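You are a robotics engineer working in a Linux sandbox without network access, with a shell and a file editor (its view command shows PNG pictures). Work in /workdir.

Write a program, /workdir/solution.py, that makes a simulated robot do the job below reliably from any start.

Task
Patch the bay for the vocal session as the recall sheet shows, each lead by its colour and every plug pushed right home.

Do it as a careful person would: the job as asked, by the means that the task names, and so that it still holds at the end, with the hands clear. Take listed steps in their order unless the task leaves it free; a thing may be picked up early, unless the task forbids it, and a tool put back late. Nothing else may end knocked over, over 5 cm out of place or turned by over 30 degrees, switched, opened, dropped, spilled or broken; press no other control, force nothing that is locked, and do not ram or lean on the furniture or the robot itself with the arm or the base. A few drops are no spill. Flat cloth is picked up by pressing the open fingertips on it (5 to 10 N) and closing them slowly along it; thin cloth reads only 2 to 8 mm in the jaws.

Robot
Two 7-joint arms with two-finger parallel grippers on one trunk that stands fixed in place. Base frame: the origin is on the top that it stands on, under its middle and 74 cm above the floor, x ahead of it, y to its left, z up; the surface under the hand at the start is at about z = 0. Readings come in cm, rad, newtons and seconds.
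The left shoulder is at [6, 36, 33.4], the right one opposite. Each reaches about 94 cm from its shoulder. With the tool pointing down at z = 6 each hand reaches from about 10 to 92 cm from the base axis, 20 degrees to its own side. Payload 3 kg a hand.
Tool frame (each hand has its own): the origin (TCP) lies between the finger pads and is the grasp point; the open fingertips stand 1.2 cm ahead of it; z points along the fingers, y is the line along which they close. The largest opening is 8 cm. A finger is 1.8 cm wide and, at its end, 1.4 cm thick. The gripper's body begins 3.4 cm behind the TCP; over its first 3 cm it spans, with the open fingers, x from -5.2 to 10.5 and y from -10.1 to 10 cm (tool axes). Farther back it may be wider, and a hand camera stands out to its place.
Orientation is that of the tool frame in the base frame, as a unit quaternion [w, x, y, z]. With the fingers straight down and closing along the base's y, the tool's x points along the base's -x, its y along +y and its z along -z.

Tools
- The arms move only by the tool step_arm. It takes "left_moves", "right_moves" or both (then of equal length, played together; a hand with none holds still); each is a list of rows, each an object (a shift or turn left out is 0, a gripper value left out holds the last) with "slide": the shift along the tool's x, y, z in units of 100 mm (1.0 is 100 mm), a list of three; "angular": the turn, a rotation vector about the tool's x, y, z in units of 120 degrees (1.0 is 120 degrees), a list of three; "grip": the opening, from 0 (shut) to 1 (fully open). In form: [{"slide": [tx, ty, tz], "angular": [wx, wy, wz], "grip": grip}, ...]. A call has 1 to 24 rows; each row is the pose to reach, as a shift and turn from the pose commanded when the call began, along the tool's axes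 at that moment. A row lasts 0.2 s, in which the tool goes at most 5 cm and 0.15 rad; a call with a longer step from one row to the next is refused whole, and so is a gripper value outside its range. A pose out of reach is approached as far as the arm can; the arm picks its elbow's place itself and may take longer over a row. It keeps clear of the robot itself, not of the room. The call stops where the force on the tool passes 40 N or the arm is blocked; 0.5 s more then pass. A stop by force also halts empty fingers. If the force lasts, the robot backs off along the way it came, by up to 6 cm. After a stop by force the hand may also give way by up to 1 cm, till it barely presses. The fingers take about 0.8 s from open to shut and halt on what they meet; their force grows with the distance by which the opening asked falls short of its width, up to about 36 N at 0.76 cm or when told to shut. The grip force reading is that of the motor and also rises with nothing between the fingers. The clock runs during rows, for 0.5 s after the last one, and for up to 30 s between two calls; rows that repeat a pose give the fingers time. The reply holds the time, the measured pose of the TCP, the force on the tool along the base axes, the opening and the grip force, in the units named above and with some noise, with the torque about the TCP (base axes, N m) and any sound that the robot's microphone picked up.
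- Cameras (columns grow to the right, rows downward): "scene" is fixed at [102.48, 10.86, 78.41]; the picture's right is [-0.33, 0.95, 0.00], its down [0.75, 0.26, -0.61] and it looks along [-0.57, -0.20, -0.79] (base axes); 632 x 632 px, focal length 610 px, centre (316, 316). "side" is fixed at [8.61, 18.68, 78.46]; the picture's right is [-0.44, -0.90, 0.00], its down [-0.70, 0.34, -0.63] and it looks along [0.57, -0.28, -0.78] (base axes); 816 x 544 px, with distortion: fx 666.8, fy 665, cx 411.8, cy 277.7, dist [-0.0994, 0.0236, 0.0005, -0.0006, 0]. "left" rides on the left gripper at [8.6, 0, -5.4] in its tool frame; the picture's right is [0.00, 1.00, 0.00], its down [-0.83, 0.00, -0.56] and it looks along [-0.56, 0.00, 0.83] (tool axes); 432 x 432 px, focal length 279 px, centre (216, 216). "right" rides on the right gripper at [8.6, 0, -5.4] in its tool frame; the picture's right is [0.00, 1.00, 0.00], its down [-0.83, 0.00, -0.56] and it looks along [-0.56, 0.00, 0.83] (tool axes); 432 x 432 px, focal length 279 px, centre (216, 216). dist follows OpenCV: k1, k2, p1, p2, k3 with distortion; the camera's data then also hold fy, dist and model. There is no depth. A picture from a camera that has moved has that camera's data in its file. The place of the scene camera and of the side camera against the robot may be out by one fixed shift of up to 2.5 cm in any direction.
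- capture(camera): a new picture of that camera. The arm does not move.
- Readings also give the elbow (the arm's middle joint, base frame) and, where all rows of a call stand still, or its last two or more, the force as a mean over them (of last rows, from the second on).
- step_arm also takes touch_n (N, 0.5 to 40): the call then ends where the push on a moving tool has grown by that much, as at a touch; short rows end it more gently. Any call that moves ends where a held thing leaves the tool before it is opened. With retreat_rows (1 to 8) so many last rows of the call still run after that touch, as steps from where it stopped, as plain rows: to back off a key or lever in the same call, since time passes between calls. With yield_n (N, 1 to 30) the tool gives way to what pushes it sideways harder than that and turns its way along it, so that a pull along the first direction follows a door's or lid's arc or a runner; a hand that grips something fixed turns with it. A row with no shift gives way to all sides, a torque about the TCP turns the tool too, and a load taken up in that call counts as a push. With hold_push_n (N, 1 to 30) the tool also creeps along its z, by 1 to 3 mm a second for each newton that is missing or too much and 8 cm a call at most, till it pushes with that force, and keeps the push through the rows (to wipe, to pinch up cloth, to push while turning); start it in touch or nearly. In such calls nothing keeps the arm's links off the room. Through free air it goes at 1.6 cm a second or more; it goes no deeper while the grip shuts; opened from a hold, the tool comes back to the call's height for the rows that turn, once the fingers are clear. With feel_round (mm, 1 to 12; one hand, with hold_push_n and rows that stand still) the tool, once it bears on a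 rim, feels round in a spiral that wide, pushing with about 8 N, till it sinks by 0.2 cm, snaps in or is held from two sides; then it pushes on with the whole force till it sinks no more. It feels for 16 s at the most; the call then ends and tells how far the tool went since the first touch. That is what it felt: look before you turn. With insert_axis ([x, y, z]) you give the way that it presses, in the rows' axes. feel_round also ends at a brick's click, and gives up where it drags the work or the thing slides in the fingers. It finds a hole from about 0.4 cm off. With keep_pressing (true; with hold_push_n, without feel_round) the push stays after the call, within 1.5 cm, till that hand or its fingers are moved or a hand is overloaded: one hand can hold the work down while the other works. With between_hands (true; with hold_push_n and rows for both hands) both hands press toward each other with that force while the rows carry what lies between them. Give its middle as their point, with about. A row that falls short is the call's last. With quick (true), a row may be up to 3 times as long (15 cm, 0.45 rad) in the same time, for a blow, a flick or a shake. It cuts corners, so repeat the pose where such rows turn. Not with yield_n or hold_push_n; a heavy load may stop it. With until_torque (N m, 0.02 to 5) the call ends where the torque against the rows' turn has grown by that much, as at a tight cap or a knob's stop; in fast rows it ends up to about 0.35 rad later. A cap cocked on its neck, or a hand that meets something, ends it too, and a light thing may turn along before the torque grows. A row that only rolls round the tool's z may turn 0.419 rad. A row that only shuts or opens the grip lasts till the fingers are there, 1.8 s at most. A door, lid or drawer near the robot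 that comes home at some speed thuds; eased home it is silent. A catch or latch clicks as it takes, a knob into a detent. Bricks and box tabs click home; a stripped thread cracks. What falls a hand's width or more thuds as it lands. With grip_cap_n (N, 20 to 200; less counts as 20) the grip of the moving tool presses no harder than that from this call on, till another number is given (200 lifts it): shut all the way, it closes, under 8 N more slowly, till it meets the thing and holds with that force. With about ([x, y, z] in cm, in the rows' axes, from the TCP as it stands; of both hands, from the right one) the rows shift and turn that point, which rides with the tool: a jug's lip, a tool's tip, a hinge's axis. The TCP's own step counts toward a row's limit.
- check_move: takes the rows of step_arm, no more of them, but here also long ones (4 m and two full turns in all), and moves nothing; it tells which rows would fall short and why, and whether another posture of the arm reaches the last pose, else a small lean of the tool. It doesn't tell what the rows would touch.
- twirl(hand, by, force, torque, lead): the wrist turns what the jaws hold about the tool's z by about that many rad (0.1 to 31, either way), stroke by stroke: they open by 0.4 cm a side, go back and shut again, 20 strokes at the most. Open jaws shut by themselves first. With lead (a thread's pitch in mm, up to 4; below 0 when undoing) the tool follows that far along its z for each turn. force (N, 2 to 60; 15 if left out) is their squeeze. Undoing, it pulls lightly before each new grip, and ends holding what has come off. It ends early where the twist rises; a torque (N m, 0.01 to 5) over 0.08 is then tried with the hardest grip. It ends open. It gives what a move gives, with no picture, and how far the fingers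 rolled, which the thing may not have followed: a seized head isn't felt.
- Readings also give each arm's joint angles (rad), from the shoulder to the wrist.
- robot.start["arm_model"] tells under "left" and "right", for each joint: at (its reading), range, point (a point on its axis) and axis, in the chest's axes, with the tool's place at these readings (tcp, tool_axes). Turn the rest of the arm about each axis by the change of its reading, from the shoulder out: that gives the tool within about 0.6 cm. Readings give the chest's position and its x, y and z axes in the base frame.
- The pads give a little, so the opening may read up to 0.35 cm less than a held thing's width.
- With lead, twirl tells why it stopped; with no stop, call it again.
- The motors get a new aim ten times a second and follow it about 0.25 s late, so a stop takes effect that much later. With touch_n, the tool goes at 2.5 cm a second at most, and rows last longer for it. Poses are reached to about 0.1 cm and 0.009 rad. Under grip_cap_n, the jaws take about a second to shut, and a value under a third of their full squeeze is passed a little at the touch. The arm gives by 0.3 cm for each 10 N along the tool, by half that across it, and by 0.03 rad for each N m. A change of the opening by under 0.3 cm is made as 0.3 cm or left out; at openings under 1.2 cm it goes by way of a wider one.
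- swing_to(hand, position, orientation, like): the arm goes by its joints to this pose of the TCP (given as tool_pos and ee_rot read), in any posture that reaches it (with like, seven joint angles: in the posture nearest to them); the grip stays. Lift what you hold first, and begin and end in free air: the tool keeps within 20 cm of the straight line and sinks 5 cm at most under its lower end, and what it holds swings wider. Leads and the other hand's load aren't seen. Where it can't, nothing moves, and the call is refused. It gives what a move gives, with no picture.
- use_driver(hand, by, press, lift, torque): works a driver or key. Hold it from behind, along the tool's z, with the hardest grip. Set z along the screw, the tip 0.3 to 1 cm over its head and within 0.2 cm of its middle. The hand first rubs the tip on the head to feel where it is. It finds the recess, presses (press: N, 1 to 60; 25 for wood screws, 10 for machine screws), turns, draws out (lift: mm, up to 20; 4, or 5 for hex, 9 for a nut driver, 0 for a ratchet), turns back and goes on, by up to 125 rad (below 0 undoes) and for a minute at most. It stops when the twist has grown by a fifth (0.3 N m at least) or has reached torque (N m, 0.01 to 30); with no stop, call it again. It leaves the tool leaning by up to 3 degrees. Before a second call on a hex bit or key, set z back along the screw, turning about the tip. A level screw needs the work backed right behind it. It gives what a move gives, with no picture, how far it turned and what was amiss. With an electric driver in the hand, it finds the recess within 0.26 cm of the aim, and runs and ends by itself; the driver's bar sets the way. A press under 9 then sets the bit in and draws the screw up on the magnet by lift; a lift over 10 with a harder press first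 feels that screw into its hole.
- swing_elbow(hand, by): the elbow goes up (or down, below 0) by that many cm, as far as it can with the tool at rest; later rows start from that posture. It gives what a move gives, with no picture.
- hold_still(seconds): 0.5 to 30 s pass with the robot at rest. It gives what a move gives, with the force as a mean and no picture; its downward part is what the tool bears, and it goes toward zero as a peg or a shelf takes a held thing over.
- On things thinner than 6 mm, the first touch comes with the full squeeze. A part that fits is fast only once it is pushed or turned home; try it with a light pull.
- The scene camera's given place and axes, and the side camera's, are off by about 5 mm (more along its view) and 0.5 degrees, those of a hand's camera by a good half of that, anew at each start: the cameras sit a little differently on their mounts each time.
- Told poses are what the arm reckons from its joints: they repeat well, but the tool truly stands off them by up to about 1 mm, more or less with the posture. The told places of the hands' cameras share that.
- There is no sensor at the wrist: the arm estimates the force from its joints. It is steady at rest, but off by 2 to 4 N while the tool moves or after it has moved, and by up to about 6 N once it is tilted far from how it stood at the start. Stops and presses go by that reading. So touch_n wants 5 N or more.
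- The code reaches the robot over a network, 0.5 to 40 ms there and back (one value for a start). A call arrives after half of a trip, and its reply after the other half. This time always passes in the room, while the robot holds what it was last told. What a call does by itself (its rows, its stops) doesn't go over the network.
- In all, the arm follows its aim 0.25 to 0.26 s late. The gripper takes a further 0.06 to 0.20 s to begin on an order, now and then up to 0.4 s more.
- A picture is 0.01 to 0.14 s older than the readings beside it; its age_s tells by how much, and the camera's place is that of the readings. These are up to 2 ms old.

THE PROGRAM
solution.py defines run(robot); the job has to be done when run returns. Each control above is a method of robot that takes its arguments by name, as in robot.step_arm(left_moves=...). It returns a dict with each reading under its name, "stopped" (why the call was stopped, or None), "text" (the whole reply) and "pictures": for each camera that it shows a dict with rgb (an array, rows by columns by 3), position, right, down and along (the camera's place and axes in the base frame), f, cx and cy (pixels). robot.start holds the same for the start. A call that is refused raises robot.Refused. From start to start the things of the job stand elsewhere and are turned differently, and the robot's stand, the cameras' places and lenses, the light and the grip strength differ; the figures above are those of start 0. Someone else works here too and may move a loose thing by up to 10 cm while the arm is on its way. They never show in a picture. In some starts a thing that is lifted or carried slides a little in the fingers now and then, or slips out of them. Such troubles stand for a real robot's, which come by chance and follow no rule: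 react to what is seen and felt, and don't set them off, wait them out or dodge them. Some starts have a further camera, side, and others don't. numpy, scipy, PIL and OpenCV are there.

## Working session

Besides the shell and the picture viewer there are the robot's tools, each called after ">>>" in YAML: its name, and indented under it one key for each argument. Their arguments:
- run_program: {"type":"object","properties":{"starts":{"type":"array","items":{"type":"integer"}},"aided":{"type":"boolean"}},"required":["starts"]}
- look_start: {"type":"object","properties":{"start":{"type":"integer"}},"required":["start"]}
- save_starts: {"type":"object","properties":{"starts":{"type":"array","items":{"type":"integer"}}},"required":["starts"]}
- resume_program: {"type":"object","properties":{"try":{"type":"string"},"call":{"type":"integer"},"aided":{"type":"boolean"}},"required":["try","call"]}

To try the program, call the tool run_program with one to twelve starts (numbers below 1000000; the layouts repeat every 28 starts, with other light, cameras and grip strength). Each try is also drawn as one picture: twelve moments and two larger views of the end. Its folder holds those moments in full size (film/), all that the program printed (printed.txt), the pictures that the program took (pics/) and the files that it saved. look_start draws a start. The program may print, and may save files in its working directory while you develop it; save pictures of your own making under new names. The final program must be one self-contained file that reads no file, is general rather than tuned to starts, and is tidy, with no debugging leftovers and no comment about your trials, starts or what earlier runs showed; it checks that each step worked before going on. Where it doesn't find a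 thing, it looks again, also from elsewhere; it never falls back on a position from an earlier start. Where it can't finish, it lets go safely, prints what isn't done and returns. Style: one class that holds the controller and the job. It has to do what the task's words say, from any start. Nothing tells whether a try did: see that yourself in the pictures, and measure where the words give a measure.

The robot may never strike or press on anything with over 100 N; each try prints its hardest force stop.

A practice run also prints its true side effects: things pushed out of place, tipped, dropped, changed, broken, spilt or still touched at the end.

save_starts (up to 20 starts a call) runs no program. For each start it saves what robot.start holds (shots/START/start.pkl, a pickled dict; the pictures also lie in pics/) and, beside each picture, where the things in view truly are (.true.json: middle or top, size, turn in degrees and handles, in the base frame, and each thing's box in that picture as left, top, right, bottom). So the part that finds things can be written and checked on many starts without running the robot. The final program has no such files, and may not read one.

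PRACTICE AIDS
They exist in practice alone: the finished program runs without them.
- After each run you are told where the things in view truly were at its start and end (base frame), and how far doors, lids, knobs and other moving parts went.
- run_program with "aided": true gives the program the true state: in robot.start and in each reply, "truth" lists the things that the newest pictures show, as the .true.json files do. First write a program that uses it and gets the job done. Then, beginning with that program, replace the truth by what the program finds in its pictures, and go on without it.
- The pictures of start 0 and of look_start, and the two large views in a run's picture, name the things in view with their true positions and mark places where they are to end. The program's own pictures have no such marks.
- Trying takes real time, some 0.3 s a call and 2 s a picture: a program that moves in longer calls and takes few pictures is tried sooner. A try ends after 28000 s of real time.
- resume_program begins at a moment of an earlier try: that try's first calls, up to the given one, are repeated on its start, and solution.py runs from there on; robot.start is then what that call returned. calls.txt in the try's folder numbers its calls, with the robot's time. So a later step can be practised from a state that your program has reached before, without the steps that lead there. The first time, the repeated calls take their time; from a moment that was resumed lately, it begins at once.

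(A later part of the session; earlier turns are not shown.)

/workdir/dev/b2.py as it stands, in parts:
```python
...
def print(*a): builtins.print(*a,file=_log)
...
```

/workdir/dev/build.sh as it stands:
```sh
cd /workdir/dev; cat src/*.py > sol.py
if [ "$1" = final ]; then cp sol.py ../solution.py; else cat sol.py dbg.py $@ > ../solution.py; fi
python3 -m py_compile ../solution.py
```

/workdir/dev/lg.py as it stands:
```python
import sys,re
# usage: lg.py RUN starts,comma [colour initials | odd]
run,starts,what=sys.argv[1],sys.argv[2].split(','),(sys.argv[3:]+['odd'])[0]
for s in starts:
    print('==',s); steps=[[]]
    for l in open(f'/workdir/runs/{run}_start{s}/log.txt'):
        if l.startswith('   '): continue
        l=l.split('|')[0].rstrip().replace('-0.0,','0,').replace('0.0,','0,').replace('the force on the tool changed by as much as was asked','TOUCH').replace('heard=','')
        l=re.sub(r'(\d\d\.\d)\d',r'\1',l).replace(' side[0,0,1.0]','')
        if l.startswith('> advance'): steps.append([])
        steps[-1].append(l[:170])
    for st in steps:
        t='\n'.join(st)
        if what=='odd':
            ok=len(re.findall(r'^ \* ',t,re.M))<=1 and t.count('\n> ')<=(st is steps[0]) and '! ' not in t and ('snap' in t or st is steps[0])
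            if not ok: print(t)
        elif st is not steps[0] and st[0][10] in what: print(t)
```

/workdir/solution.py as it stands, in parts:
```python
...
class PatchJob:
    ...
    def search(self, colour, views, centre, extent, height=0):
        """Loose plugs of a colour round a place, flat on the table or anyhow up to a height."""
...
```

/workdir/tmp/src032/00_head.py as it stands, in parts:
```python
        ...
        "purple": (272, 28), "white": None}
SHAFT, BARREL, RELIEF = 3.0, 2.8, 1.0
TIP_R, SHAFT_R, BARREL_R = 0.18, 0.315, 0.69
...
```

```bash
cd /workdir/dev/src; cat 40_plan.py 50_hands.py
```

```text
    # ---------------------------------------------------------------- planning

    def out(self, colour):
        """How many of a lead's plugs are out of the sockets."""
        return sum(socket not in self.proud for socket in self.patch[colour])

    def anchor(self, colour, socket=None):
        """Where a lead is tethered by a plug in another socket than this one, if it is."""
        ends = [end for end in self.patch[colour] if end in self.proud and end != socket]
        return self.socket_place(ends[0]) if ends else None

    def seat_pose(self, hand, held, socket, heading, proud=0):
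        """The tool's pose that stands the held plug in a socket, with the hand on this side."""
        upright = frame(self.socket_place(socket, hand) + proud * Z, -Z, self.direction(heading))
        return upright @ inv(frame(held[0], -held[1], X - Z))

    def lead_in(self, colour, socket, heading):
        """The way to just over a socket, as shifts (poses) from where the tool ends up.

        A free lead comes in low from the front, so that its other plug ends up leaning on the
        bay. A tethered plug goes round the front of the arches and comes straight down, since a
        cable that meets its shaft gets caught under its shoulder; after a setback it comes down
        slantwise, to nudge aside what lies over the socket.
        """
        front, side, over = self.direction(0), self.direction(heading), (SHAFT + 1.1) * Z
        if self.anchor(colour, socket) is None:
            return np.array([pose(12 * front + 11 * Z), pose(10 * front + over), pose(over)])
        beside = 4.5 * side + (15.5 if socket[0] == REAR else 10) * Z
        ahead = max(6 - SOCKETS[socket][1] - beside @ front, 0) * front
        lower = 2.5 * side + 7.3 * Z if self.setbacks[colour] % 3 == 2 else 0.4 * side + beside[2] * 0.75 * Z
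        return np.array([pose(beside + ahead), pose(beside), pose(lower), pose(over)])

    def choose_seat(self, colour, hand, held, socket, posture):
        """The best side for the hand at a socket, and the posture from which to come in.

        Where the hand cannot go all the way down as it holds the plug, the seat is staged:
        the plug goes in half way and is then taken more steeply.
        """
        def in_the_way(tools):
            return (self.crowding(tools, 1.6, self.seated_plug(socket))
                    + np.where(self.hand_gap(tools, OPEN) > 0.3, 0, np.inf))

        anchor = self.anchor(colour, socket)
        tethered = anchor is not None
        free = np.arange(-30, 31, 5) if socket[0] == FRONT else np.array([-110, -100, -90, -80, 80, 90, 100, 110])
        headings = np.arange(-150, 151, 10) if tethered else free
        tools = np.array([self.seat_pose(hand, held, socket, heading) for heading in headings])
        steep = tools @ frame(held[0], -held[1], X - Z) @ grip(STEEP)
        ways = np.stack([self.lead_in(colour, socket, heading)[:2] for heading in headings], axis=1) @ tools
        angles, cost = self.postures(hand, tools)
        if tethered:
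            near, near_cost = self.postures(hand, tools, posture)
            angles, cost = np.where((near_cost < cost + 2)[:, None], near, angles), np.minimum(near_cost, cost + 2)
        angles, way_cost = self.postures(hand, np.concatenate(ways), np.tile(angles, (2, 1)))
        angles = angles[:len(tools)]
        direct, staged = in_the_way(tools), 2 + np.maximum(in_the_way(pose(1.1 * Z) @ tools), in_the_way(steep))
        cost += way_cost.reshape(2, -1).max(axis=0) / 2 + np.minimum(direct, staged)
        if tethered:
            harmless = 175 + 6 * norm(self.socket_place(socket) - anchor)
            twist = abs(self.twist(hand, posture, angles, anchor, socket))
            cost += np.interp(twist - harmless, [0, 100, 300], [0, 25, 40])
            cost += 10 * ramp(abs(angles - posture).max(axis=1), 2.3, 3)
        cost += abs(headings) / (12 if socket[0] == FRONT else 80)
        best = cost.argmin()
        return SimpleNamespace(cost=cost[best], heading=headings[best], angles=angles[best],
                               staged=staged[best] < direct[best], straighten=False)

    def plan_seat(self, colour, hand, held, socket, posture):
        """The best seat for a plug as it is held or, if it is held too flat, once it is straightened."""
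        seat = self.choose_seat(colour, hand, held, socket, posture)
        if slant_of(held) < USUAL + 8 or seat.cost < 14:
            return seat
        straight = self.choose_seat(colour, hand, held_at(USUAL), socket, posture)
        straight.cost, straight.straighten = straight.cost + 14, True
        return cheapest([seat, straight])

    def twist(self, hand, start, ends, anchor, socket):
        """How far the cable is twisted on the way to each posture over a socket; much twist throws a loop."""
        tools = self.forward(hand, np.linspace(start, ends, 12).reshape(-1, 7))[0]
        turned = np.diff(self.heading(tools[:, :3, 1]).reshape(12, -1), axis=0)
        swept = self.heading(self.socket_place(socket) - anchor) - self.heading(tools[0, :3, 3] - anchor)
        return wrapped(turned).sum(axis=0) - 2 * wrapped(swept)

    def grasps(self, hand, plug, hold, opening=OPEN, skew=0):
        """The ways for a hand to take a plug with this hold; fingers that come askew turn it as they shut."""
        pads = pose(hold[2, 3] * Z)
        approach = pads @ turn(X, skew) @ inv(pads) @ hold
        opening += 3.2 * abs(np.tan(np.radians(skew)))
        upright = plug[1, 2] > 0.7
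        natural = frame(plug[0], -plug[1], self.direction(0) if upright else Z)
        rolls = np.arange(-180, 180, 7.5)
        frames = np.array([natural @ turn(Z, roll) for roll in rolls])
        clear = self.hand_gap(frames @ approach, opening) > -0.3
        if not clear.any():
            return []
        rolls, frames = rolls[clear], frames[clear]
        tools = frames @ approach
        backs = unit(frames[:, :3, 0] + (2 if self.over_bay(plug) and upright else 0.2) * plug[1])
        starts = np.array([pose(9 * back) for back in backs]) @ tools
        angles, cost = self.postures(hand, tools)
        angles, start_cost = self.postures(hand, starts, angles)
        crowding = self.crowding(tools, opening, plug)
        cost += start_cost / 2 + crowding + abs(rolls) / (6 if not upright else 60 if self.over_bay(plug) else 10)
        cost += np.where(self.hand_gap(starts, opening) > 1, 0, np.inf)
        for missed in self.missed:
            cost += 20 * ramp(norm((tools - missed) * [1, 1, 1, 0.2], axis=(1, 2)), 1.1, 0.4)
        return [SimpleNamespace(cost=cost[k], crowding=crowding[k], hand=hand, plug=plug, hold=hold, approach=approach,
                                opening=opening, side=frames[k, :3, 0], back=backs[k], angles=angles[k])
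                for k in np.flatnonzero(np.isfinite(cost))]

    def over_bay(self, plug):
        x, y, _ = transform(inv(self.bay), middle(plug))
        return abs(x) < BAY_BOX[1, 0] and y < BAY_BOX[1, 1]

    def choose_grasp(self, colour, plugs, socket=None, slants=(USUAL, 51, 60, 70), makeshifts=((0, 0),)):
        """The best way to take one of these plugs: for a socket, or just to lay it elsewhere.

        A makeshift hold stays so far shy of the usual depth and comes at the plug so many degrees askew.
        """
        options = []
        for (shy, skew), (rank, slant), hand in itertools.product(makeshifts, enumerate(slants), self.bay_for):
            handicap = min(rank * (rank + 1), 12) + 15 * shy + abs(skew) / 5 + 10 * bool(socket and (shy or skew))
            if cheapest(options) and cheapest(options).cost < handicap:
                continue
            hold = pose(shy * X + abs(skew) / 100 * Z) @ grip(slant)
            grasps = [grasp for plug in plugs for grasp in self.grasps(hand, plug, hold, skew=skew)
                      if grasp.crowding < (25 if self.over_bay(plug) else 8)]
            for grasp in grasps:
                grasp.cost += handicap + (hand in self.parked) + self.random.uniform(0, 2 * self.setbacks[colour])
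            for _ in range(3 if socket and self.anchor(colour, socket) is not None else 1):
                grasp = cheapest(grasps)
                grasps = [other for other in grasps if other.side @ grasp.side < 0.8]
                if grasp and socket:
                    seat = self.plan_seat(colour, hand, held_at(slant), socket, grasp.angles)
                    grasp.cost, grasp.socket, grasp.heading = grasp.cost + seat.cost, socket, seat.heading
                options.append(grasp)
        return cheapest(grasp for grasp in options if grasp and grasp.cost < 60)

    def choose_first(self, colour, plug, plugs):
        """The best way to begin a free lead with this one of its plugs, and the socket for it."""
        rear, front = self.patch[colour]
        options = []
        for socket in [front] if (FRONT, rear[1]) in self.proud else [front, rear]:
            grasp = self.choose_grasp(colour, [plug], socket)
            if grasp:
                hang = 5 * other_side(plug, plugs, grasp.side) * turn(Z, grasp.heading)[:3, 0]
                grasp.cost += self.second_cost(colour, socket, hang)
                options += [grasp] if grasp.cost < 90 else []
        return cheapest(options)

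    def choose_with_room(self, colour, plugs):
        """The best way to begin a free lead if no loose plug were in the way."""
        loose, self.loose = self.loose, {}
        grasp = cheapest(self.choose_first(colour, plug, plugs) for plug in plugs)
        self.loose = loose
        return grasp

    def second_cost(self, colour, first, hang):
        """The cost of the second plug, if it hangs so from the first and comes to lean on the bay's front."""
        x, y, _ = SOCKETS[first] + hang
        if y < -0.5:
            return np.inf
        leaning = moved(self.bay, [[x, BAY_BOX[1, 1] + 1.4, SHAFT - BAY_HEIGHT], unit(Z - 0.3 * Y)])
        self.proud[first] = 0
        grasp = self.choose_grasp(colour, [leaning], self.patch[colour][first[0] == REAR], slants=[USUAL])
        del self.proud[first]
        return (grasp.cost if grasp else 50) + 25 * ramp(abs(x), 11, 15)

    def choose_spot(self, colour, grasp):
        """A plug's frame where it has room on the table and a hand can take it, and the posture to lay it there."""
        own, usual = grasp.plug, grip(USUAL)
        spots = np.array([frame(transform(self.bay, np.array([x, y, BARREL_R - BAY_HEIGHT])), -self.direction(yaw), Z)
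                          for x, y, yaw in lattice(np.arange(-26, 26, 1.5), [10, 12, 15, 18], np.arange(-30, 31, 15))])
        laid = np.stack([spots[:, :3, 3], -spots[:, :3, 2]], axis=1)
        cost = norm(laid - own, axis=2) @ [0.4, 1] + self.random.uniform(0, 1 + 2 * self.setbacks[colour], len(laid))
        body = transform(spots, np.outer([2, 0, -1.5, -3], Z))
        for plug in sum(self.loose.values(), []):
            if norm(middle(plug) - middle(own)) > 1.2:
                lead = plug[0] + np.outer(np.arange(-SHAFT, 17), plug[1])
                cost += 10 * ramp(norm(body[:, :, None] - lead, axis=3).min(axis=(1, 2)), 4, 1.5)
        others = [plug for plug in self.loose[colour] if plug is not own] or [own]
        cost += [8 * (other_side(plug, others, Z) * other_side(own, others, Z) < 0) for plug in laid]
        cost[np.minimum(self.hand_gap(spots @ usual, 3), self.hand_gap(spots @ grasp.hold, 3)) < -0.3] += 100
        spots, cost = spots[np.argsort(cost)[:250]], np.sort(cost)[:250]
        angles, awkward = self.postures(grasp.hand, spots @ grasp.hold)
        cost += awkward + self.crowding(spots @ grasp.hold, OPEN, own) + self.crowding(spots @ usual, OPEN, own) / 2
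        for hand, yaw in itertools.product(self.bay_for, (-10, 10)):
            cost += np.minimum(self.postures(hand, spots @ turn(X, yaw) @ usual)[1], 10) / 2
        return spots[cost.argmin()], angles[cost.argmin()]

    def choose_relay(self, colour, plugs):
        """The best way to lay a free lead elsewhere; its cost includes that of beginning the lead from there."""
        options, noted = [], self.loose[colour]
        for plug in plugs:
            grasp = self.choose_grasp(colour, [plug], None, (90, 70, 110, USUAL), MAKESHIFTS)
            if grasp:
                grasp.spot, grasp.end_angles = self.choose_spot(colour, grasp)
                laid = moved(grasp.spot, [0 * Z, -Z])
                self.loose[colour] = [laid if other is plug else other for other in plugs]
                then = self.choose_first(colour, laid, self.loose[colour])
                self.loose[colour] = noted
                grasp.cost += then.cost if then else 90
                options.append(grasp)
        return cheapest(options)

    # ---------------------------------------------------------------- handling plugs

    def holds_plug(self, hand):
        return 0.95 < self.opening(hand) < 1.6

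    def check_hold(self, hand):
        if not self.holds_plug(hand):
            raise RuntimeError("no plug is in the fingers")

    def reach(self, colour, grasp, tolerance=0.6):
        """Puts the open fingers round a plug and tells where it is in the tool frame."""
        def tool_for(plug, back):
            return frame(plug[0] + back * grasp.back, -plug[1], grasp.side) @ grasp.approach

        hand = grasp.hand
        self.set_fingers(hand, 2.6)
        self.travel(hand, grasp.angles)
        plug, start = grasp.plug, self.aim[hand]
        self.missed.append(tool_for(plug, 0))
        if not self.snags(hand, tool_for(plug, 3), force=18):
            plug = plug if self.socket_of(plug) else self.confirm(colour, hand, plug, grasp.side)
            self.set_fingers(hand, grasp.opening)
            self.snags(hand, *(tool_for(plug, back) for back in (2.5, 0.6, 0.35, 0.2, 0.1, 0, 0)), pace=1, force=18)
        held = moved(inv(self.tool(hand)), plug)
        if norm(transform(grasp.approach, held[0])) > tolerance:
            self.snags(hand, start, force=20)
            raise RuntimeError("the fingers met something on the way to the plug")
        return held

    def pick(self, colour, grasp):
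        """Takes a plug, loose or in a socket, by its barrel and tells how it sits in the tool frame."""
        hand, held = grasp.hand, self.reach(colour, grasp)
        self.set_fingers(hand, 0)
        self.proud.pop(self.socket_of(grasp.plug), None)
        if grasp.opening > OPEN and self.opening(hand) > 1.35:  # a plug that lies askew needs room to turn
            self.snags(hand, self.shifted(hand, 2 * (grasp.back + Z)), pace=0.5, force=25)
            self.set_fingers(hand, 0)
        self.check_hold(hand)
        self.loose[colour], self.missed = [], []
        held = moved(inv(grasp.hold) @ grasp.approach, held)
        return np.array([held[0] * [1, 0, 1], unit(held[1] * [1, 0, 1])])

    def lift(self, colour, grasp, socket=None):
        """Lifts a plug on its way to a socket or the table; a free lead has to come clear of the bay altogether."""
        hand, front, over_bay = grasp.hand, self.direction(0), self.over_bay(grasp.plug)
        if self.out(colour) == 2:
            height, ahead = (31, 22) if over_bay else (7.5, 14)
        else:
            height, ahead = (7.5, 12) if socket is None else (9, 7) if socket[0] == FRONT else (18, -9)
        _, y, z = transform(inv(self.bay), self.aim[hand][:3, 3])
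        top = max(height, 18) if over_bay else height
        way = [self.shifted(hand, (up - z) * Z + max(out - y, 0) * front) @ self.wrist_relief(hand)
               for up, out in ((top, y), (top, min(ahead, 7)), (height, ahead))]
        if z < 8:
            self.move_freely(hand, self.shifted(hand, 4 * Z if over_bay else 5 * Z + 1.5 * front * (y < 9)), pace=2)
        for heading in (0, 90, -90, 0):
            caught = self.snags(hand, *way, force=SNAG + 2)
            self.check_hold(hand)
            if not caught:
                return
            self.snags(hand, self.shifted(hand, 5 * self.direction(heading) - 3 * Z))
        raise RuntimeError("the hand or the lead is caught")

    def stand_up(self, hand, goal):
        """Rolls the wrist toward a posture on the spot, so that the lead hangs clear of the others."""
        angles, arm = self.joints(hand), self.arms[hand]
        roll = np.clip((goal - angles)[[4, 6]] @ [np.cos(goal[5]), 1], -np.pi, np.pi)
        angles[6] = np.clip(angles[6] + roll, arm.low[6] + 0.15, arm.high[6] - 0.15)
        tool = self.forward(hand, angles[None])[0]
        angles, cost = self.postures(hand, pose(max(0, 19 - tool[0, 2, 3]) * Z) @ tool, angles)
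        self.swing(hand, angles[np.isfinite(cost)])

    def straighten(self, colour, hand, held, target):
        """Turns the fingers about the plug to the usual slant; its tip slides till a free socket catches it."""
        def over_tip(lean, slant):
            return turn(Y, lean) @ pose(-(SHAFT + along) * Z) @ turn(Y, -slant) @ pose(-([1, along] @ held))

        slant, along = slant_of(held), (0.7 * Z - held[0]) @ held[1]
        flat, usual = (moved(inv(tool), [-SHAFT * Z, -Z])
                       for tool in (over_tip(max(slant - FLAT, 0), slant), over_tip(0, USUAL)))
        half_in = moved(pose(-SHAFT / 2 * flat[1]), flat)
        seats = {(FRONT, column): self.choose_seat(colour, hand, half_in, (FRONT, column), self.joints(hand))
                 for column in range(8) if (FRONT, column) not in self.proud and abs(column - target[1]) < 5}
        socket, seat = min(seats.items(), key=lambda item: item[1].cost + 3 * abs(item[0][1] - target[1]))
        if not np.isfinite(seat.cost):
            return held
        start = pose(-0.4 * self.direction(seat.heading)) @ self.seat_pose(hand, flat, socket, seat.heading)
        end, way = self.seat_pose(hand, usual, socket, seat.heading), self.lead_in(colour, socket, seat.heading)
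        self.glide(hand, seat.angles)
        self.move_freely(hand, *way[:-1] @ start, pace=1.5)
        self.move(hand, way[-1] @ start, pose((SHAFT + 0.2) * Z) @ start, pace=1, touch_n=18)
        self.push(hand, 10)
        self.push(hand, 12, straight_path(self.aim[hand], [pose((SHAFT - 0.3) * Z) @ end], 0.3))
        self.move_freely(hand, *way[::-1] @ end, pace=1.5)
        return self.held_plug(hand, usual, held)

    def carry(self, colour, hand, held, socket):
        """Brings the held plug over a socket; tells how it sits then, and how it is to go in if it can."""
        for attempt in range(5):
            seat = self.plan_seat(colour, hand, held, socket, self.joints(hand))
            if seat.straighten and attempt < 3:
                held = self.straighten(colour, hand, self.held_plug(hand, held), socket)
                continue
            if seat.straighten or not np.isfinite(seat.cost):
                return held, None
            if self.out(colour) == 2 and not attempt:
                self.stand_up(hand, seat.angles)
            self.glide(hand, seat.angles)
            before, held = held, self.held_plug(hand, held)
            if norm(held - before) < 0.3:
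                break
        seat.way = self.lead_in(colour, socket, seat.heading) @ self.seat_pose(hand, held, socket, seat.heading)
        if self.move(hand, *seat.way, pace=1.5) == FELL_SHORT:
            self.swing(hand, self.postures(hand, seat.way[-2:], seat.angles)[0])
        self.move_freely(hand, seat.way[-1], pace=1.5)
        return self.held_plug(hand, held, trust=0.1), seat

    def push(self, hand, force, tools=(), **options):
        """Pushes the held plug down, on the spot or through these poses; tells whether it was felt to sink."""
        felt = self.step(hand, (tools or [self.aim[hand]] * (4 if options else 10))[:24], hold_push_n=force,
                         insert_axis=(-self.aim[hand][2, :3]).tolist(), **options)
        self.check_hold(hand)
        return "it sank" in (felt or "")

    def snapped(self):
        return self.sounds.rfind("snap") > self.sounds.rfind("pop")

    def standing_out(self, hand, held, socket):
        """How far the held plug stands out of the socket, if its shaft is in it."""
        return (transform(self.tool(hand), held[0]) - self.socket_place(socket, hand))[2]

    def enter(self, hand, held, socket, insist):
        """Pushes down a plug that is close over its socket, and tells whether its shaft seems to go in.

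        One that stops a little low leans toward the camera, and feeling round would topple it.
        """
        self.push(hand, 11)
        depth = SHAFT - self.standing_out(hand, held, socket)
        if depth > (0.7 if insist else 0.38):
            return depth > 0.7
        sank = self.push(hand, 11, feel_round=3)
        return SHAFT - self.standing_out(hand, held, socket) > (0.65 if sank else 1.4)

    def stir(self, hand):
        """Pushes cables away from a socket, by leading the held plug round it."""
        self.snags(hand, *(self.shifted(hand, np.interp(heading, [0, 120, 480, 540], [0, 1.6, 1.6, 0])
                                        * self.direction(heading)) for heading in range(30, 541, 30)))

    def insert(self, hand, held, socket, seat):
        """Sets the plug into the socket and pushes it home, if it can; tells how it sits in the fingers then.

        The camera is least sure how a plug leans toward or away from it, so after a miss the
        hand tries again farther forward and back, unless the plug is found to sit differently.
        """
        forward, others = 0, itertools.cycle((0.4, -0.4, 0, 0.9, -0.9, 1.4))
        jams, slant = 0, slant_of(held)
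        for attempt in range(8):
            aside = pose(-forward * self.direction(seat.heading))
            over, close = (aside @ self.seat_pose(hand, held, socket, seat.heading, SHAFT + gap) for gap in (0.8, 0.15))
            self.move(hand, over, close, pace=0.5, touch_n=15)
            if self.enter(hand, held, socket, insist=attempt % 3 == 2):
                held = self.drive_home(hand, held, socket, seat)
            if self.proud.get(socket) == 0:
                break
            jammed, depth = socket in self.proud, SHAFT - self.standing_out(hand, held, socket)
            jams += jammed
            if jams == 4:
                self.jammed.add(socket)
                raise RuntimeError("the plug would not go home")
            self.proud.pop(socket, None)
            floor = moved(inv(self.tool(hand)), self.seated_plug(socket, hand)) if -0.4 < depth < 0.9 else None
            self.move_freely(hand, self.shifted(hand, max(depth + 0.35, 0) * Z), pace=0.5)
            if jammed or attempt % 3 == 2:
                self.stir(hand)
            self.move_freely(hand, self.shifted(hand, 1.8 * Z), pace=1)
            before, held = held, self.held_plug(hand, held, floor=floor)
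            if slant_of(held) > slant + 18 or depth > SHAFT - HOME and not jammed:
                break
            forward = 0 if jammed or norm([1, -SHAFT] @ (held - before)) > 0.4 else next(others)
        return held

    def retake(self, hand, socket, heading):
        """Takes a plug that stands in a socket more steeply and higher up, clear of its neighbours."""
        self.set_fingers(hand, OPEN)
        self.snags(hand, self.seat_pose(hand, held_at(STEEP), socket, heading, self.proud[socket]), pace=0.5, force=20)
        self.set_fingers(hand, 0)
        self.check_hold(hand)
        return moved(inv(self.tool(hand)), self.seated_plug(socket, hand))

    def drive_home(self, hand, held, socket, seat):
        """Pushes a plug on till it has snapped in and is right down; tells how it sits in the fingers then.

        Only a plug that is deep in its socket bears a hard push, and only such a one is let go of.
        """
        hard = 0
        for attempt in range(5):
            proud = self.standing_out(hand, held, socket)
            if self.snapped() or hard == 3:
                break
            if socket in self.proud or HOME < proud < (1.6 if attempt < 2 else 2):
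                self.proud[socket] = proud = max(proud, HOME / 2)
            elif proud < HOME or attempt > 2:
                break
            if socket in self.proud and (seat.staged or hard):
                held = self.retake(hand, socket, seat.heading)
            else:
                self.move(hand, self.seat_pose(hand, held, socket, seat.heading, proud), pace=0.3, touch_n=15)
            hard += socket in self.proud or attempt > 0 and not seat.staged
            self.push(hand, (14, 27, 30)[min(hard, 2)], feel_round=3)
        if self.snapped():
            self.proud[socket] = 0
            if hard != 1 or seat.staged or seat.cost > 12 or not -0.3 < self.standing_out(hand, held, socket) < 0.1:
                held = self.retake(hand, socket, seat.heading)
                self.push(hand, 30, feel_round=3)
        return held

    def release(self, colour, hand):
        """Lets go of a plug in its socket and draws the hand out from among the cables."""
        self.set_fingers(hand, OPEN)
        away = unit(self.aim[hand][:3, 0] * [1, 1, 0])
        backward = self.out(colour) or transform(inv(self.bay), self.aim[hand][:3, 3])[1] > 0
        way = [(7, 4), (7, 12)] if backward else [(2, 4), (5, 11), (5, 20)]
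        for share in (1, 0.75, 0.5):
            tools = np.array([self.shifted(hand, share * back * away + up * Z) for back, up in way])
            if np.isfinite(self.postures(hand, tools, self.joints(hand))[1]).all():
                break
        if self.snags(hand, *tools):
            self.unhook(hand)

    def lay(self, colour, grasp):
        """Lays the held plug on the spot chosen for it."""
        hand, lying = grasp.hand, grasp.spot @ grasp.hold
        self.lift(colour, grasp)
        self.glide(hand, self.postures(hand, (pose(11 * Z) @ lying)[None], grasp.end_angles)[0][0])
        self.move_freely(hand, pose(4 * Z) @ lying, pace=2)
        self.move(hand, pose(0.2 * Z) @ lying, touch_n=15)
        self.set_fingers(hand, OPEN)
        self.loose[colour] = [moved(grasp.spot, [0 * Z, -Z])]
        self.move_freely(hand, self.shifted(hand, 12 * Z), pace=2, touch_n=SNAG)
        self.survey([colour])

    def relay(self, colour, grasp):
        """Lays a lead where a hand can take it for the bay."""
        self.pick(colour, grasp)
        self.lay(colour, grasp)

    def make_room(self, colour, wanted):
        """Pushes aside what lies against a plug, by spreading the fingers at its shaft or its cable."""
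        options = [grasp for hand, plug, along in itertools.product(self.bay_for, self.loose[colour], (3, -3))
                   for grasp in self.grasps(hand, plug, pose([0.12, 0, along]) @ grip(90), 1.3)]
        if not options:
            raise RuntimeError(f"no hand can take a {colour} plug")
        for grasp in options:
            grasp.cost += self.random.uniform(0, 2) + (3 if wanted and wanted.plug is not grasp.plug else 0)
        grasp = cheapest(options)
        self.reach(colour, grasp, tolerance=2)
        self.set_fingers(grasp.hand, 6)
        self.move_freely(grasp.hand, self.shifted(grasp.hand, 12 * Z), pace=2)
        self.survey([other for other in self.patch if self.loose[other]])

    def rise(self, hand):
        """Takes an empty hand gently up into free air, and tells whether it got there."""
        away = unit(self.aim[hand][:3, 0] * [1, 1, 0])
        height = np.clip(26 - self.aim[hand][2, 3], 4, 20)
        tools = np.array([self.shifted(hand, height * (Z + 0.25 * way)) for way in (away, self.direction(0))])
        return not self.snags(hand, tools[np.minimum(self.hand_gap(tools, OPEN), 3).argmax()])

    def unhook(self, hand):
        """Frees a hand that has caught a cable: it sinks a little, steps aside and rises again."""
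        for heading in (0, 0, 90, -90, 180, 0):
            self.snags(hand, self.shifted(hand, -1.5 * Z), pace=0.5, force=20)
            aside = self.shifted(hand, 3 * turn(Z, heading)[:3, :3] @ unit(self.aim[hand][:3, 0] * [1, 1, 0]))
            if self.hand_gap(aside[None], 3)[0] > 0:
                self.snags(hand, aside, opening=3, pace=0.5)
            if self.rise(hand):
                return
        self.snags(hand, self.shifted(hand, 12 * Z + 4 * self.direction(0)), force=30)

    def set_down(self, hand):
        """Lowers a held plug to the table in front of the bay."""
        _, y, z = transform(inv(self.bay), self.aim[hand][:3, 3])
        up, ahead = max(16 - z, 0) * Z * (y < 6), max(12 - y, 0) * self.direction(0)
        if not self.snags(hand, self.shifted(hand, up), self.shifted(hand, up + ahead), pace=0.5):
            tools = np.array([self.shifted(hand, -down * Z) for down in range(40)])
            self.snags(hand, tools[max(np.argmax(self.hand_gap(tools, OPEN) < 2.5) - 1, 0)], pace=0.5)

    def recover(self):
        """Sets down a loose plug that is held, lets go and takes the working hand back into free air."""
        for hand in set(HANDS) - self.parked:
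            self.aim[hand] = self.tool(hand)
            place = self.aim[hand][:3, 3]
            if self.holds_plug(hand) and all(norm(middle(self.seated_plug(socket)) - place) > 2.5
                                             for socket in self.proud):
                self.set_down(hand)
            self.set_fingers(hand, max(self.opening(hand), OPEN))
            self.snags(hand, self.shifted(hand, -3 * self.aim[hand][:3, 2] + 2 * Z), pace=0.5)
            if not self.rise(hand):
                self.unhook(hand)
```

```bash
cd /workdir/dev/src; cat 90_tail.py
```

```text
    # ---------------------------------------------------------------- the job

    def prepare(self, attempt):
        """Finds the bay and reads the sheet; each attempt begins with another camera."""
        for hand in HANDS:
            self.move_freely(hand, self.shifted(hand, max(0, 40 - self.aim[hand][2, 3]) * Z), opening=8)
        for hand in HANDS:
            self.park(hand)
        cameras = [name for name in ("scene", "side", "right", "left") if name in self.grey]
        for name in cameras[attempt:] + cameras[:attempt]:
            self.bay = self.spot_bay(self.look(name))
            if self.bay is not None:
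                break
        else:
            raise RuntimeError("the bay was not found")
        self.sheet = self.bay @ pose([0, -6, -BAY_HEIGHT]) @ turn(Z, 180) @ turn(X, SHEET_SLOPE)
        self.calibrate("left")
        self.read_sheet()
        self.calibrate("right")

    def locate(self, colour):
        """Finds a lead's loose plugs: where they should be, else on the table, else on the bay."""
        def as_noted():
            places = [middle(plug) for plug in self.loose[colour]]
            return places and self.find(colour, places[0], 9, places[0][2] + 1.5)

        def at_bay(x, y, z):
            return self.find(colour, transform(self.bay, np.array([x, y, z])), 12, 10)

        x = np.mean([SOCKETS[socket][0] for socket in self.patch[colour]])
        if not (as_noted() or at_bay(x, 7, -1)):
            self.survey([colour])
            return as_noted() or at_bay(9, 1, 1) or at_bay(-9, 1, 1)
        return self.loose[colour]

    def reseat(self, colour, socket):
        """Pushes down a plug that stands out of its socket; should it do so again, it counts as jammed."""
        self.jammed.add(socket)
        grasp = self.choose_grasp(colour, [self.seated_plug(socket)], slants=(STEEP, USUAL))
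        if grasp is None:
            raise RuntimeError("no hand can push its plug home")
        hand, held = grasp.hand, self.pick(colour, grasp)
        self.proud[socket] = max(self.standing_out(hand, held, socket), HOME)
        self.push(hand, 30, feel_round=3)
        seat = SimpleNamespace(heading=self.heading(grasp.side), staged=False, cost=grasp.cost)
        held = self.drive_home(hand, held, socket, seat)
        if self.standing_out(hand, held, socket) < HOME:  # a plug that was only tugged at does not snap again
            self.proud[socket] = 0
        self.release(colour, hand)
        if not self.snapped():
            self.inspect()

    def plug_in(self, colour, grasp):
        """Takes a plug and puts it home; a free lead is laid down again if that fails."""
        hand, socket, held = grasp.hand, grasp.socket, self.pick(colour, grasp)
        self.lift(colour, grasp, socket)
        for _ in range(3):
            held, seat = self.carry(colour, hand, held, socket)
            if seat is None:
                break
            held = self.insert(hand, held, socket, seat)
            if self.proud.get(socket) == 0:
                return self.release(colour, hand)
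            self.move(hand, *seat.way[::-1], pace=1.5)
        if self.out(colour) == 2:
            grasp.plug, grasp.hold = moved(self.tool(hand), held), inv(frame(held[0], -held[1], X - Z))
            grasp.spot, grasp.end_angles = self.choose_spot(colour, grasp)
            self.lay(colour, grasp)
        raise RuntimeError("the plug could not be set in as it was held")

    def replug(self, colour, socket, targets):
        """Draws a plug out and high up, so that its lead falls differently, and takes it to the first
        of the targets that it can: a socket, or None for the table."""
        self.jammed.discard(socket)
        for target in targets:
            plug, proud = self.seated_plug(socket), self.proud.pop(socket)
            grasp = self.choose_grasp(colour, [plug], target) if target else self.choose_relay(colour, [plug])
            self.proud[socket] = proud
            if grasp:
                return (self.plug_in if target else self.relay)(colour, grasp)
        raise RuntimeError("no hand can draw its plug out")

    def advance(self, colour):
        """Takes the next step that a lead needs."""
        rear, front = self.patch[colour]
        for socket in (front, rear):
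            if self.proud.get(socket):
                return self.replug(colour, socket, [socket]) if socket in self.jammed else self.reseat(colour, socket)
        if self.out(colour) == 2:
            return self.begin_lead(colour)
        return self.finish_lead(colour, *((rear, front) if front in self.proud else (front, rear)))

    def begin_lead(self, colour):
        """Plugs in a lead's first plug, or first makes that easier; after setbacks it tries each way in turn."""
        plugs, setbacks = self.locate(colour), self.setbacks[colour] % 4
        if not plugs:
            raise RuntimeError(f"the {colour} lead was not found")
        ways = {self.plug_in: setbacks < 2 and cheapest(self.choose_first(colour, plug, plugs) for plug in plugs)}
        if not ways[self.plug_in] or ways[self.plug_in].cost > 12:
            ways[self.relay] = setbacks < 3 and self.choose_relay(colour, plugs)
            ways[self.make_room] = self.choose_with_room(colour, plugs)
        costs = {way: grasp.cost + (way != self.plug_in) * (8 + 20 * self.detours[colour, way])
                 for way, grasp in ways.items() if grasp}
        way = min(costs, key=costs.get, default=self.make_room)
        self.detours[colour, way] += 1
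        way(colour, ways.get(way))

    def finish_lead(self, colour, socket, other):
        """Plugs in a lead's second plug; if that cannot be taken, it moves the first."""
        plugs, slants = self.locate(colour), (USUAL, 51, 60, 36, 70, 90)
        grasp = self.setbacks[colour] % 4 < 3 and self.choose_grasp(colour, plugs, socket, slants, MAKESHIFTS)
        if grasp:
            return self.plug_in(colour, grasp)
        self.detours[colour, self.replug] += 1
        return self.replug(colour, other, (None, socket, other, None)[self.detours[colour, self.replug] % 3:])

    def unfinished(self):
        """The leads still to do; short spans come first, so that the longer ones arch over them."""
        def span(colour):
            (_, rear), (_, front) = self.patch[colour]
            return abs(rear - front), rear

        return [colour for colour in sorted(self.patch, key=span)
                if any(self.proud.get(socket) != 0 for socket in self.patch[colour])]

    def attempt(self, step, *arguments):
        """Takes a step and tells whether it worked; if not, it lets go and backs off."""
        try:
            step(*arguments)
            return True
        except (RuntimeError, LookupError, ValueError) as trouble:
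            print(f"Setback: {trouble}")
            if step != self.recover:
                self.attempt(self.recover)
            return False

    def patch_leads(self):
        """Works on each lead until it is home; one that gives trouble waits till the others are done."""
        steps = dict.fromkeys(self.patch, 0)
        while self.unfinished():
            colour = min(self.unfinished(), key=lambda colour: steps[colour] // (5 if self.out(colour) == 2 else 14))
            if steps[colour] == STEPS:
                return
            steps[colour] += 1
            self.sounds = ""
            worked = self.attempt(self.advance, colour)
            self.setbacks[colour] = 0 if worked else self.setbacks[colour] + 1
            if not worked or "pop" in self.sounds or not self.unfinished():
                self.attempt(self.inspect)

    def work(self):
        if any(self.attempt(self.prepare, attempt) for attempt in range(3)):
            self.attempt(self.survey, list(self.patch))
            self.patch_leads()
        for hand in HANDS:
            self.attempt(self.park, hand)
        if not self.patch:
            print("Not done: the bay or its recall sheet could not be made out.")
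        elif self.unfinished():
            print("Not done: these leads are not home:", ", ".join(self.unfinished()))
        else:
            print("Done: the bay is patched as the recall sheet shows.")


def run(robot):
    PatchJob(robot).work()
```

```bash
cd /workdir/dev; grep -n "40 N\|passed 40\|force on the" ../runs/033_start214/log.txt | cut -c1-260 | head; grep -n "40 N\|passed 40\|force on the" ../runs/033_start222/log.txt | cut -c1-260 | head; echo; awk '/relay yellow/{f=1} f{print; n++} n>14{exit}' ../runs/033_start214/log.txt | cut -c1-240; python3 lg.py 033 222 p | head -40
```

```text
131: * #57 st r (77.79,-16.81,1.26) F1 w1.61 FORCE at 40 N   | t104 [0.2, 1.1, 0.1, 1.3, -0.2, 0.8, -1.2]
580:   raw stopped in row 4 (left hand): the force on the tool passed its limit at 40 N (the readings are from after the stop); the commanded pose is now the measured one
581: * #314 st l (53.02,-22.09,8.07) F6 w1.25 FORCE at 40 N  (-0.05,0.03,-0.27) | t640 [0.0, 1.5, 1.0, 1.8, -0.3, -0.6, -1.1]

> relay yellow #49 v15
< reach G(r s90 c5/0 at[77.8,-18.4,0.7] side[0.0,0.0,1.0]) 
   #50 st r (79.42,-10.21,9.25) F4 w2.63   | t93 [0.4, 1.0, 0.1, 1.2, -0.9, 1.0, -2.7]
   #51 sw r (77.83,-15.15,9.99) F3 w2.63   | t96 [0.2, 0.9, 0.1, 1.3, -0.1, 1.0, -1.2]
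   #52 st r (77.76,-16.34,4.11) F1 w2.63   | t98 [0.2, 1.0, 0.1, 1.3, -0.2, 0.9, -1.2]
   view v15 right
   confirm v15 moved [[-0.01,0.11,-0.0],[-0.01,-0.0,0.0]]
   #55 st r (77.76,-16.33,4.14) F1 w2.03   | t101 [0.2, 1.0, 0.1, 1.3, -0.2, 0.9, -1.2]
   #56 st r (77.75,-16.80,1.26) F1 w2.03   | t103 [0.2, 1.1, 0.1, 1.3, -0.2, 0.8, -1.2]
 * #57 st r (77.79,-16.81,1.26) F1 w1.61 FORCE at 40 N   | t104 [0.2, 1.1, 0.1, 1.3, -0.2, 0.8, -1.2]
!  relay failed: no plug is in the fingers
> recover  #57 v16
   #58 st r (77.76,-16.80,1.26) F1 w2.00   | t105 [0.2, 1.1, 0.1, 1.3, -0.2, 0.8, -1.2]
   #59 st r (77.68,-16.78,6.23) F2 w2.00   | t107 [0.2, 1.0, 0.1, 1.3, -0.2, 0.9, -1.2]
   #60 st r (77.73,-19.92,18.96) F3 w2.00   | t113 [0.1, 0.7, 0.2, 1.4, -0.1, 1.1, -1.3]
== 222
> advance purple #199 v32
< find ([[29.5,-15.5,0.69],[0.49,0.87,0.0]],[[33.0,-17.3,0.69],[0.51,0.86,0.0]]) TRUE 33.3,-17.0,0.7/90 29.8,-15.3,0.7/90
< choose_relay G(l s90 c16/0 at[29.5,-15.6,0.7]) [[-0.26,-0.97,-0.0],[28.9,-10.9,0.69]]
> relay purple #208 v34
< reach G(l s90 c16/0 at[29.5,-15.6,0.7])
> survey  #224 v35
> advance purple #237 v38
< find ([[32.5,-11.3,0.69],[0.29,0.96,0.0]],[[29.0,-10.9,0.69],[0.23,0.97,0.0]]) TRUE 32.7,-11.0,0.7/90 29.2,-10.5,0.7/90
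< reach G(l s44 c10/0 at[29.0,-10.9,0.7]) (1, 1)
< held v41 p44(1.03,-0.00,2.20) -> p45(1.07,-0.02,2.17) TRUE 63.1,-7.4,12.2/20 59.7,-6.8,16.6/0
< held v42 p45(1.07,-0.02,2.17) -> p46(1.08,-0.01,2.13) TRUE 62.1,-16.5,6.6/44 59.7,-18.8,9.7/1
< carry S(h0 c4)
< enter True
 * #269 st l (59.6,-18.0,8.40) F9 w1.25
 * #270 st l (59.6,-18.1,7.20) F1 w1.25 sank (0.00,-0.03,-1.20) snap
> advance purple #272 v43
< find ([[64.8,-14.2,4.98],[-0.66,-0.62,0.42]]) TRUE 64.7,-14.5,5.2/66 59.7,-18.9,5.4/0
< reach G(l s51 c19/5 at[64.9,-14.3,5.0] side[-0.1,0.6,0.8]) (0, 3)
< held v46 p52(1.23,-0.00,2.19) -> p50(1.41,-0.04,2.43) TRUE 51.9,-14.9,20.9/7 59.7,-18.9,5.4/1
< held v47 p50(1.41,-0.04,2.43) -> p51(1.44,-0.05,2.39) TRUE 52.0,-14.8,21.2/9 59.7,-18.9,5.4/1
< held v48 p51(1.44,-0.05,2.39) -> p53(1.44,-0.05,2.32) TRUE 53.5,-22.9,9.8/7 59.7,-18.9,5.4/1
< carry S(h20 c5)
 * #303 st l (53.1,-22.1,10.4) F11 w1.22
 * #304 st l (53.2,-22.2,10.1) F9 w1.22  (0.04,-0.10,-0.35)
< enter False
< held v49 p53(1.44,-0.05,2.32) -> p69(1.66,-0.01,1.64) TRUE 53.4,-22.7,10.6/21 59.7,-18.9,5.4/1
 * #310 st l (53.1,-22.3,9.10) F11 w1.22
< enter True
 * #312 st l (53.0,-22.1,8.28) F2 w1.25 sank (-0.08,0.13,-0.77)
 * #314 st l (53.0,-22.0,8.07) F6 w1.25 FORCE at 40 N  (-0.05,0.03,-0.27)
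 * #318 st l (53.1,-22.5,7.57) F3 w1.29 sank (-0.05,0.01,-1.12) snap
 * #322 st l (53.1,-22.3,7.85) F13 w1.29  (-0.05,0.12,-0.09)
```

```bash
cd /workdir/dev; sh build.sh final; python3 - <<'E'
import ast,re,collections
src=open('/workdir/solution.py').read()
t=ast.parse(src)
names=collections.Counter(re.findall(r'[A-Za-z_][A-Za-z_0-9]*',src))
for n in ast.walk(t):
    if isinstance(n,(ast.FunctionDef,)):
        if names[n.name]<2: print('unused def',n.name)
        # unused args / locals
        loads={x.id for x in ast.walk(n) if isinstance(x,ast.Name) and isinstance(x.ctx,ast.Load)}
        for a in n.args.args+n.args.kwonlyargs:
            if a.arg not in loads: print('unused arg',n.name,a.arg)
        for x in ast.walk(n):
            if isinstance(x,ast.Name) and isinstance(x.ctx,ast.Store) and x.id not in loads and x.id!='_': print('unused local',n.name,x.id)
loads={x.id for x in ast.walk(t) if isinstance(x,ast.Name) and isinstance(x.ctx,ast.Load)}
for n in t.body:
    if isinstance(n,ast.Assign):
        for x in ast.walk(n.targets[0]):
            if isinstance(x,ast.Name) and x.id not in loads: print('unused const',x.id)
    if isinstance(n,(ast.Import,ast.ImportFrom)):
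        for a in n.names:
            if (a.asname or a.name) not in loads: print('unused import',a.name)
print(max(len(l) for l in src.splitlines()), len(src.splitlines()))
print([l for l in src.splitlines() if re.search(r'truth|open\(|TODO|debug|trial|\bruns?\b',l)])
E
grep -n "print(" /workdir/solution.py
```

```text
unused def run
unused def __init__
unused const RELIEF
120 1644
['def run(robot):']
1610:            print(f"Setback: {trouble}")
1636:            print("Not done: the bay or its recall sheet could not be made out.")
1638:            print("Not done: these leads are not home:", ", ".join(self.unfinished()))
1640:            print("Done: the bay is patched as the recall sheet shows.")
```

```bash
cd /workdir/dev; sed -i 's/^SHAFT, BARREL, RELIEF = 3.0, 2.8, 1.0/SHAFT, BARREL = 3.0, 2.8/' src/00_head.py; grep -n RELIEF *.py | grep -v "^sol.py" | head; sh build.sh final; cp ../solution.py ../tmp/final034.py; md5sum ../solution.py
```

```text
41d39dc630dbcdef9d2dd6e548b41695  ../solution.py
```

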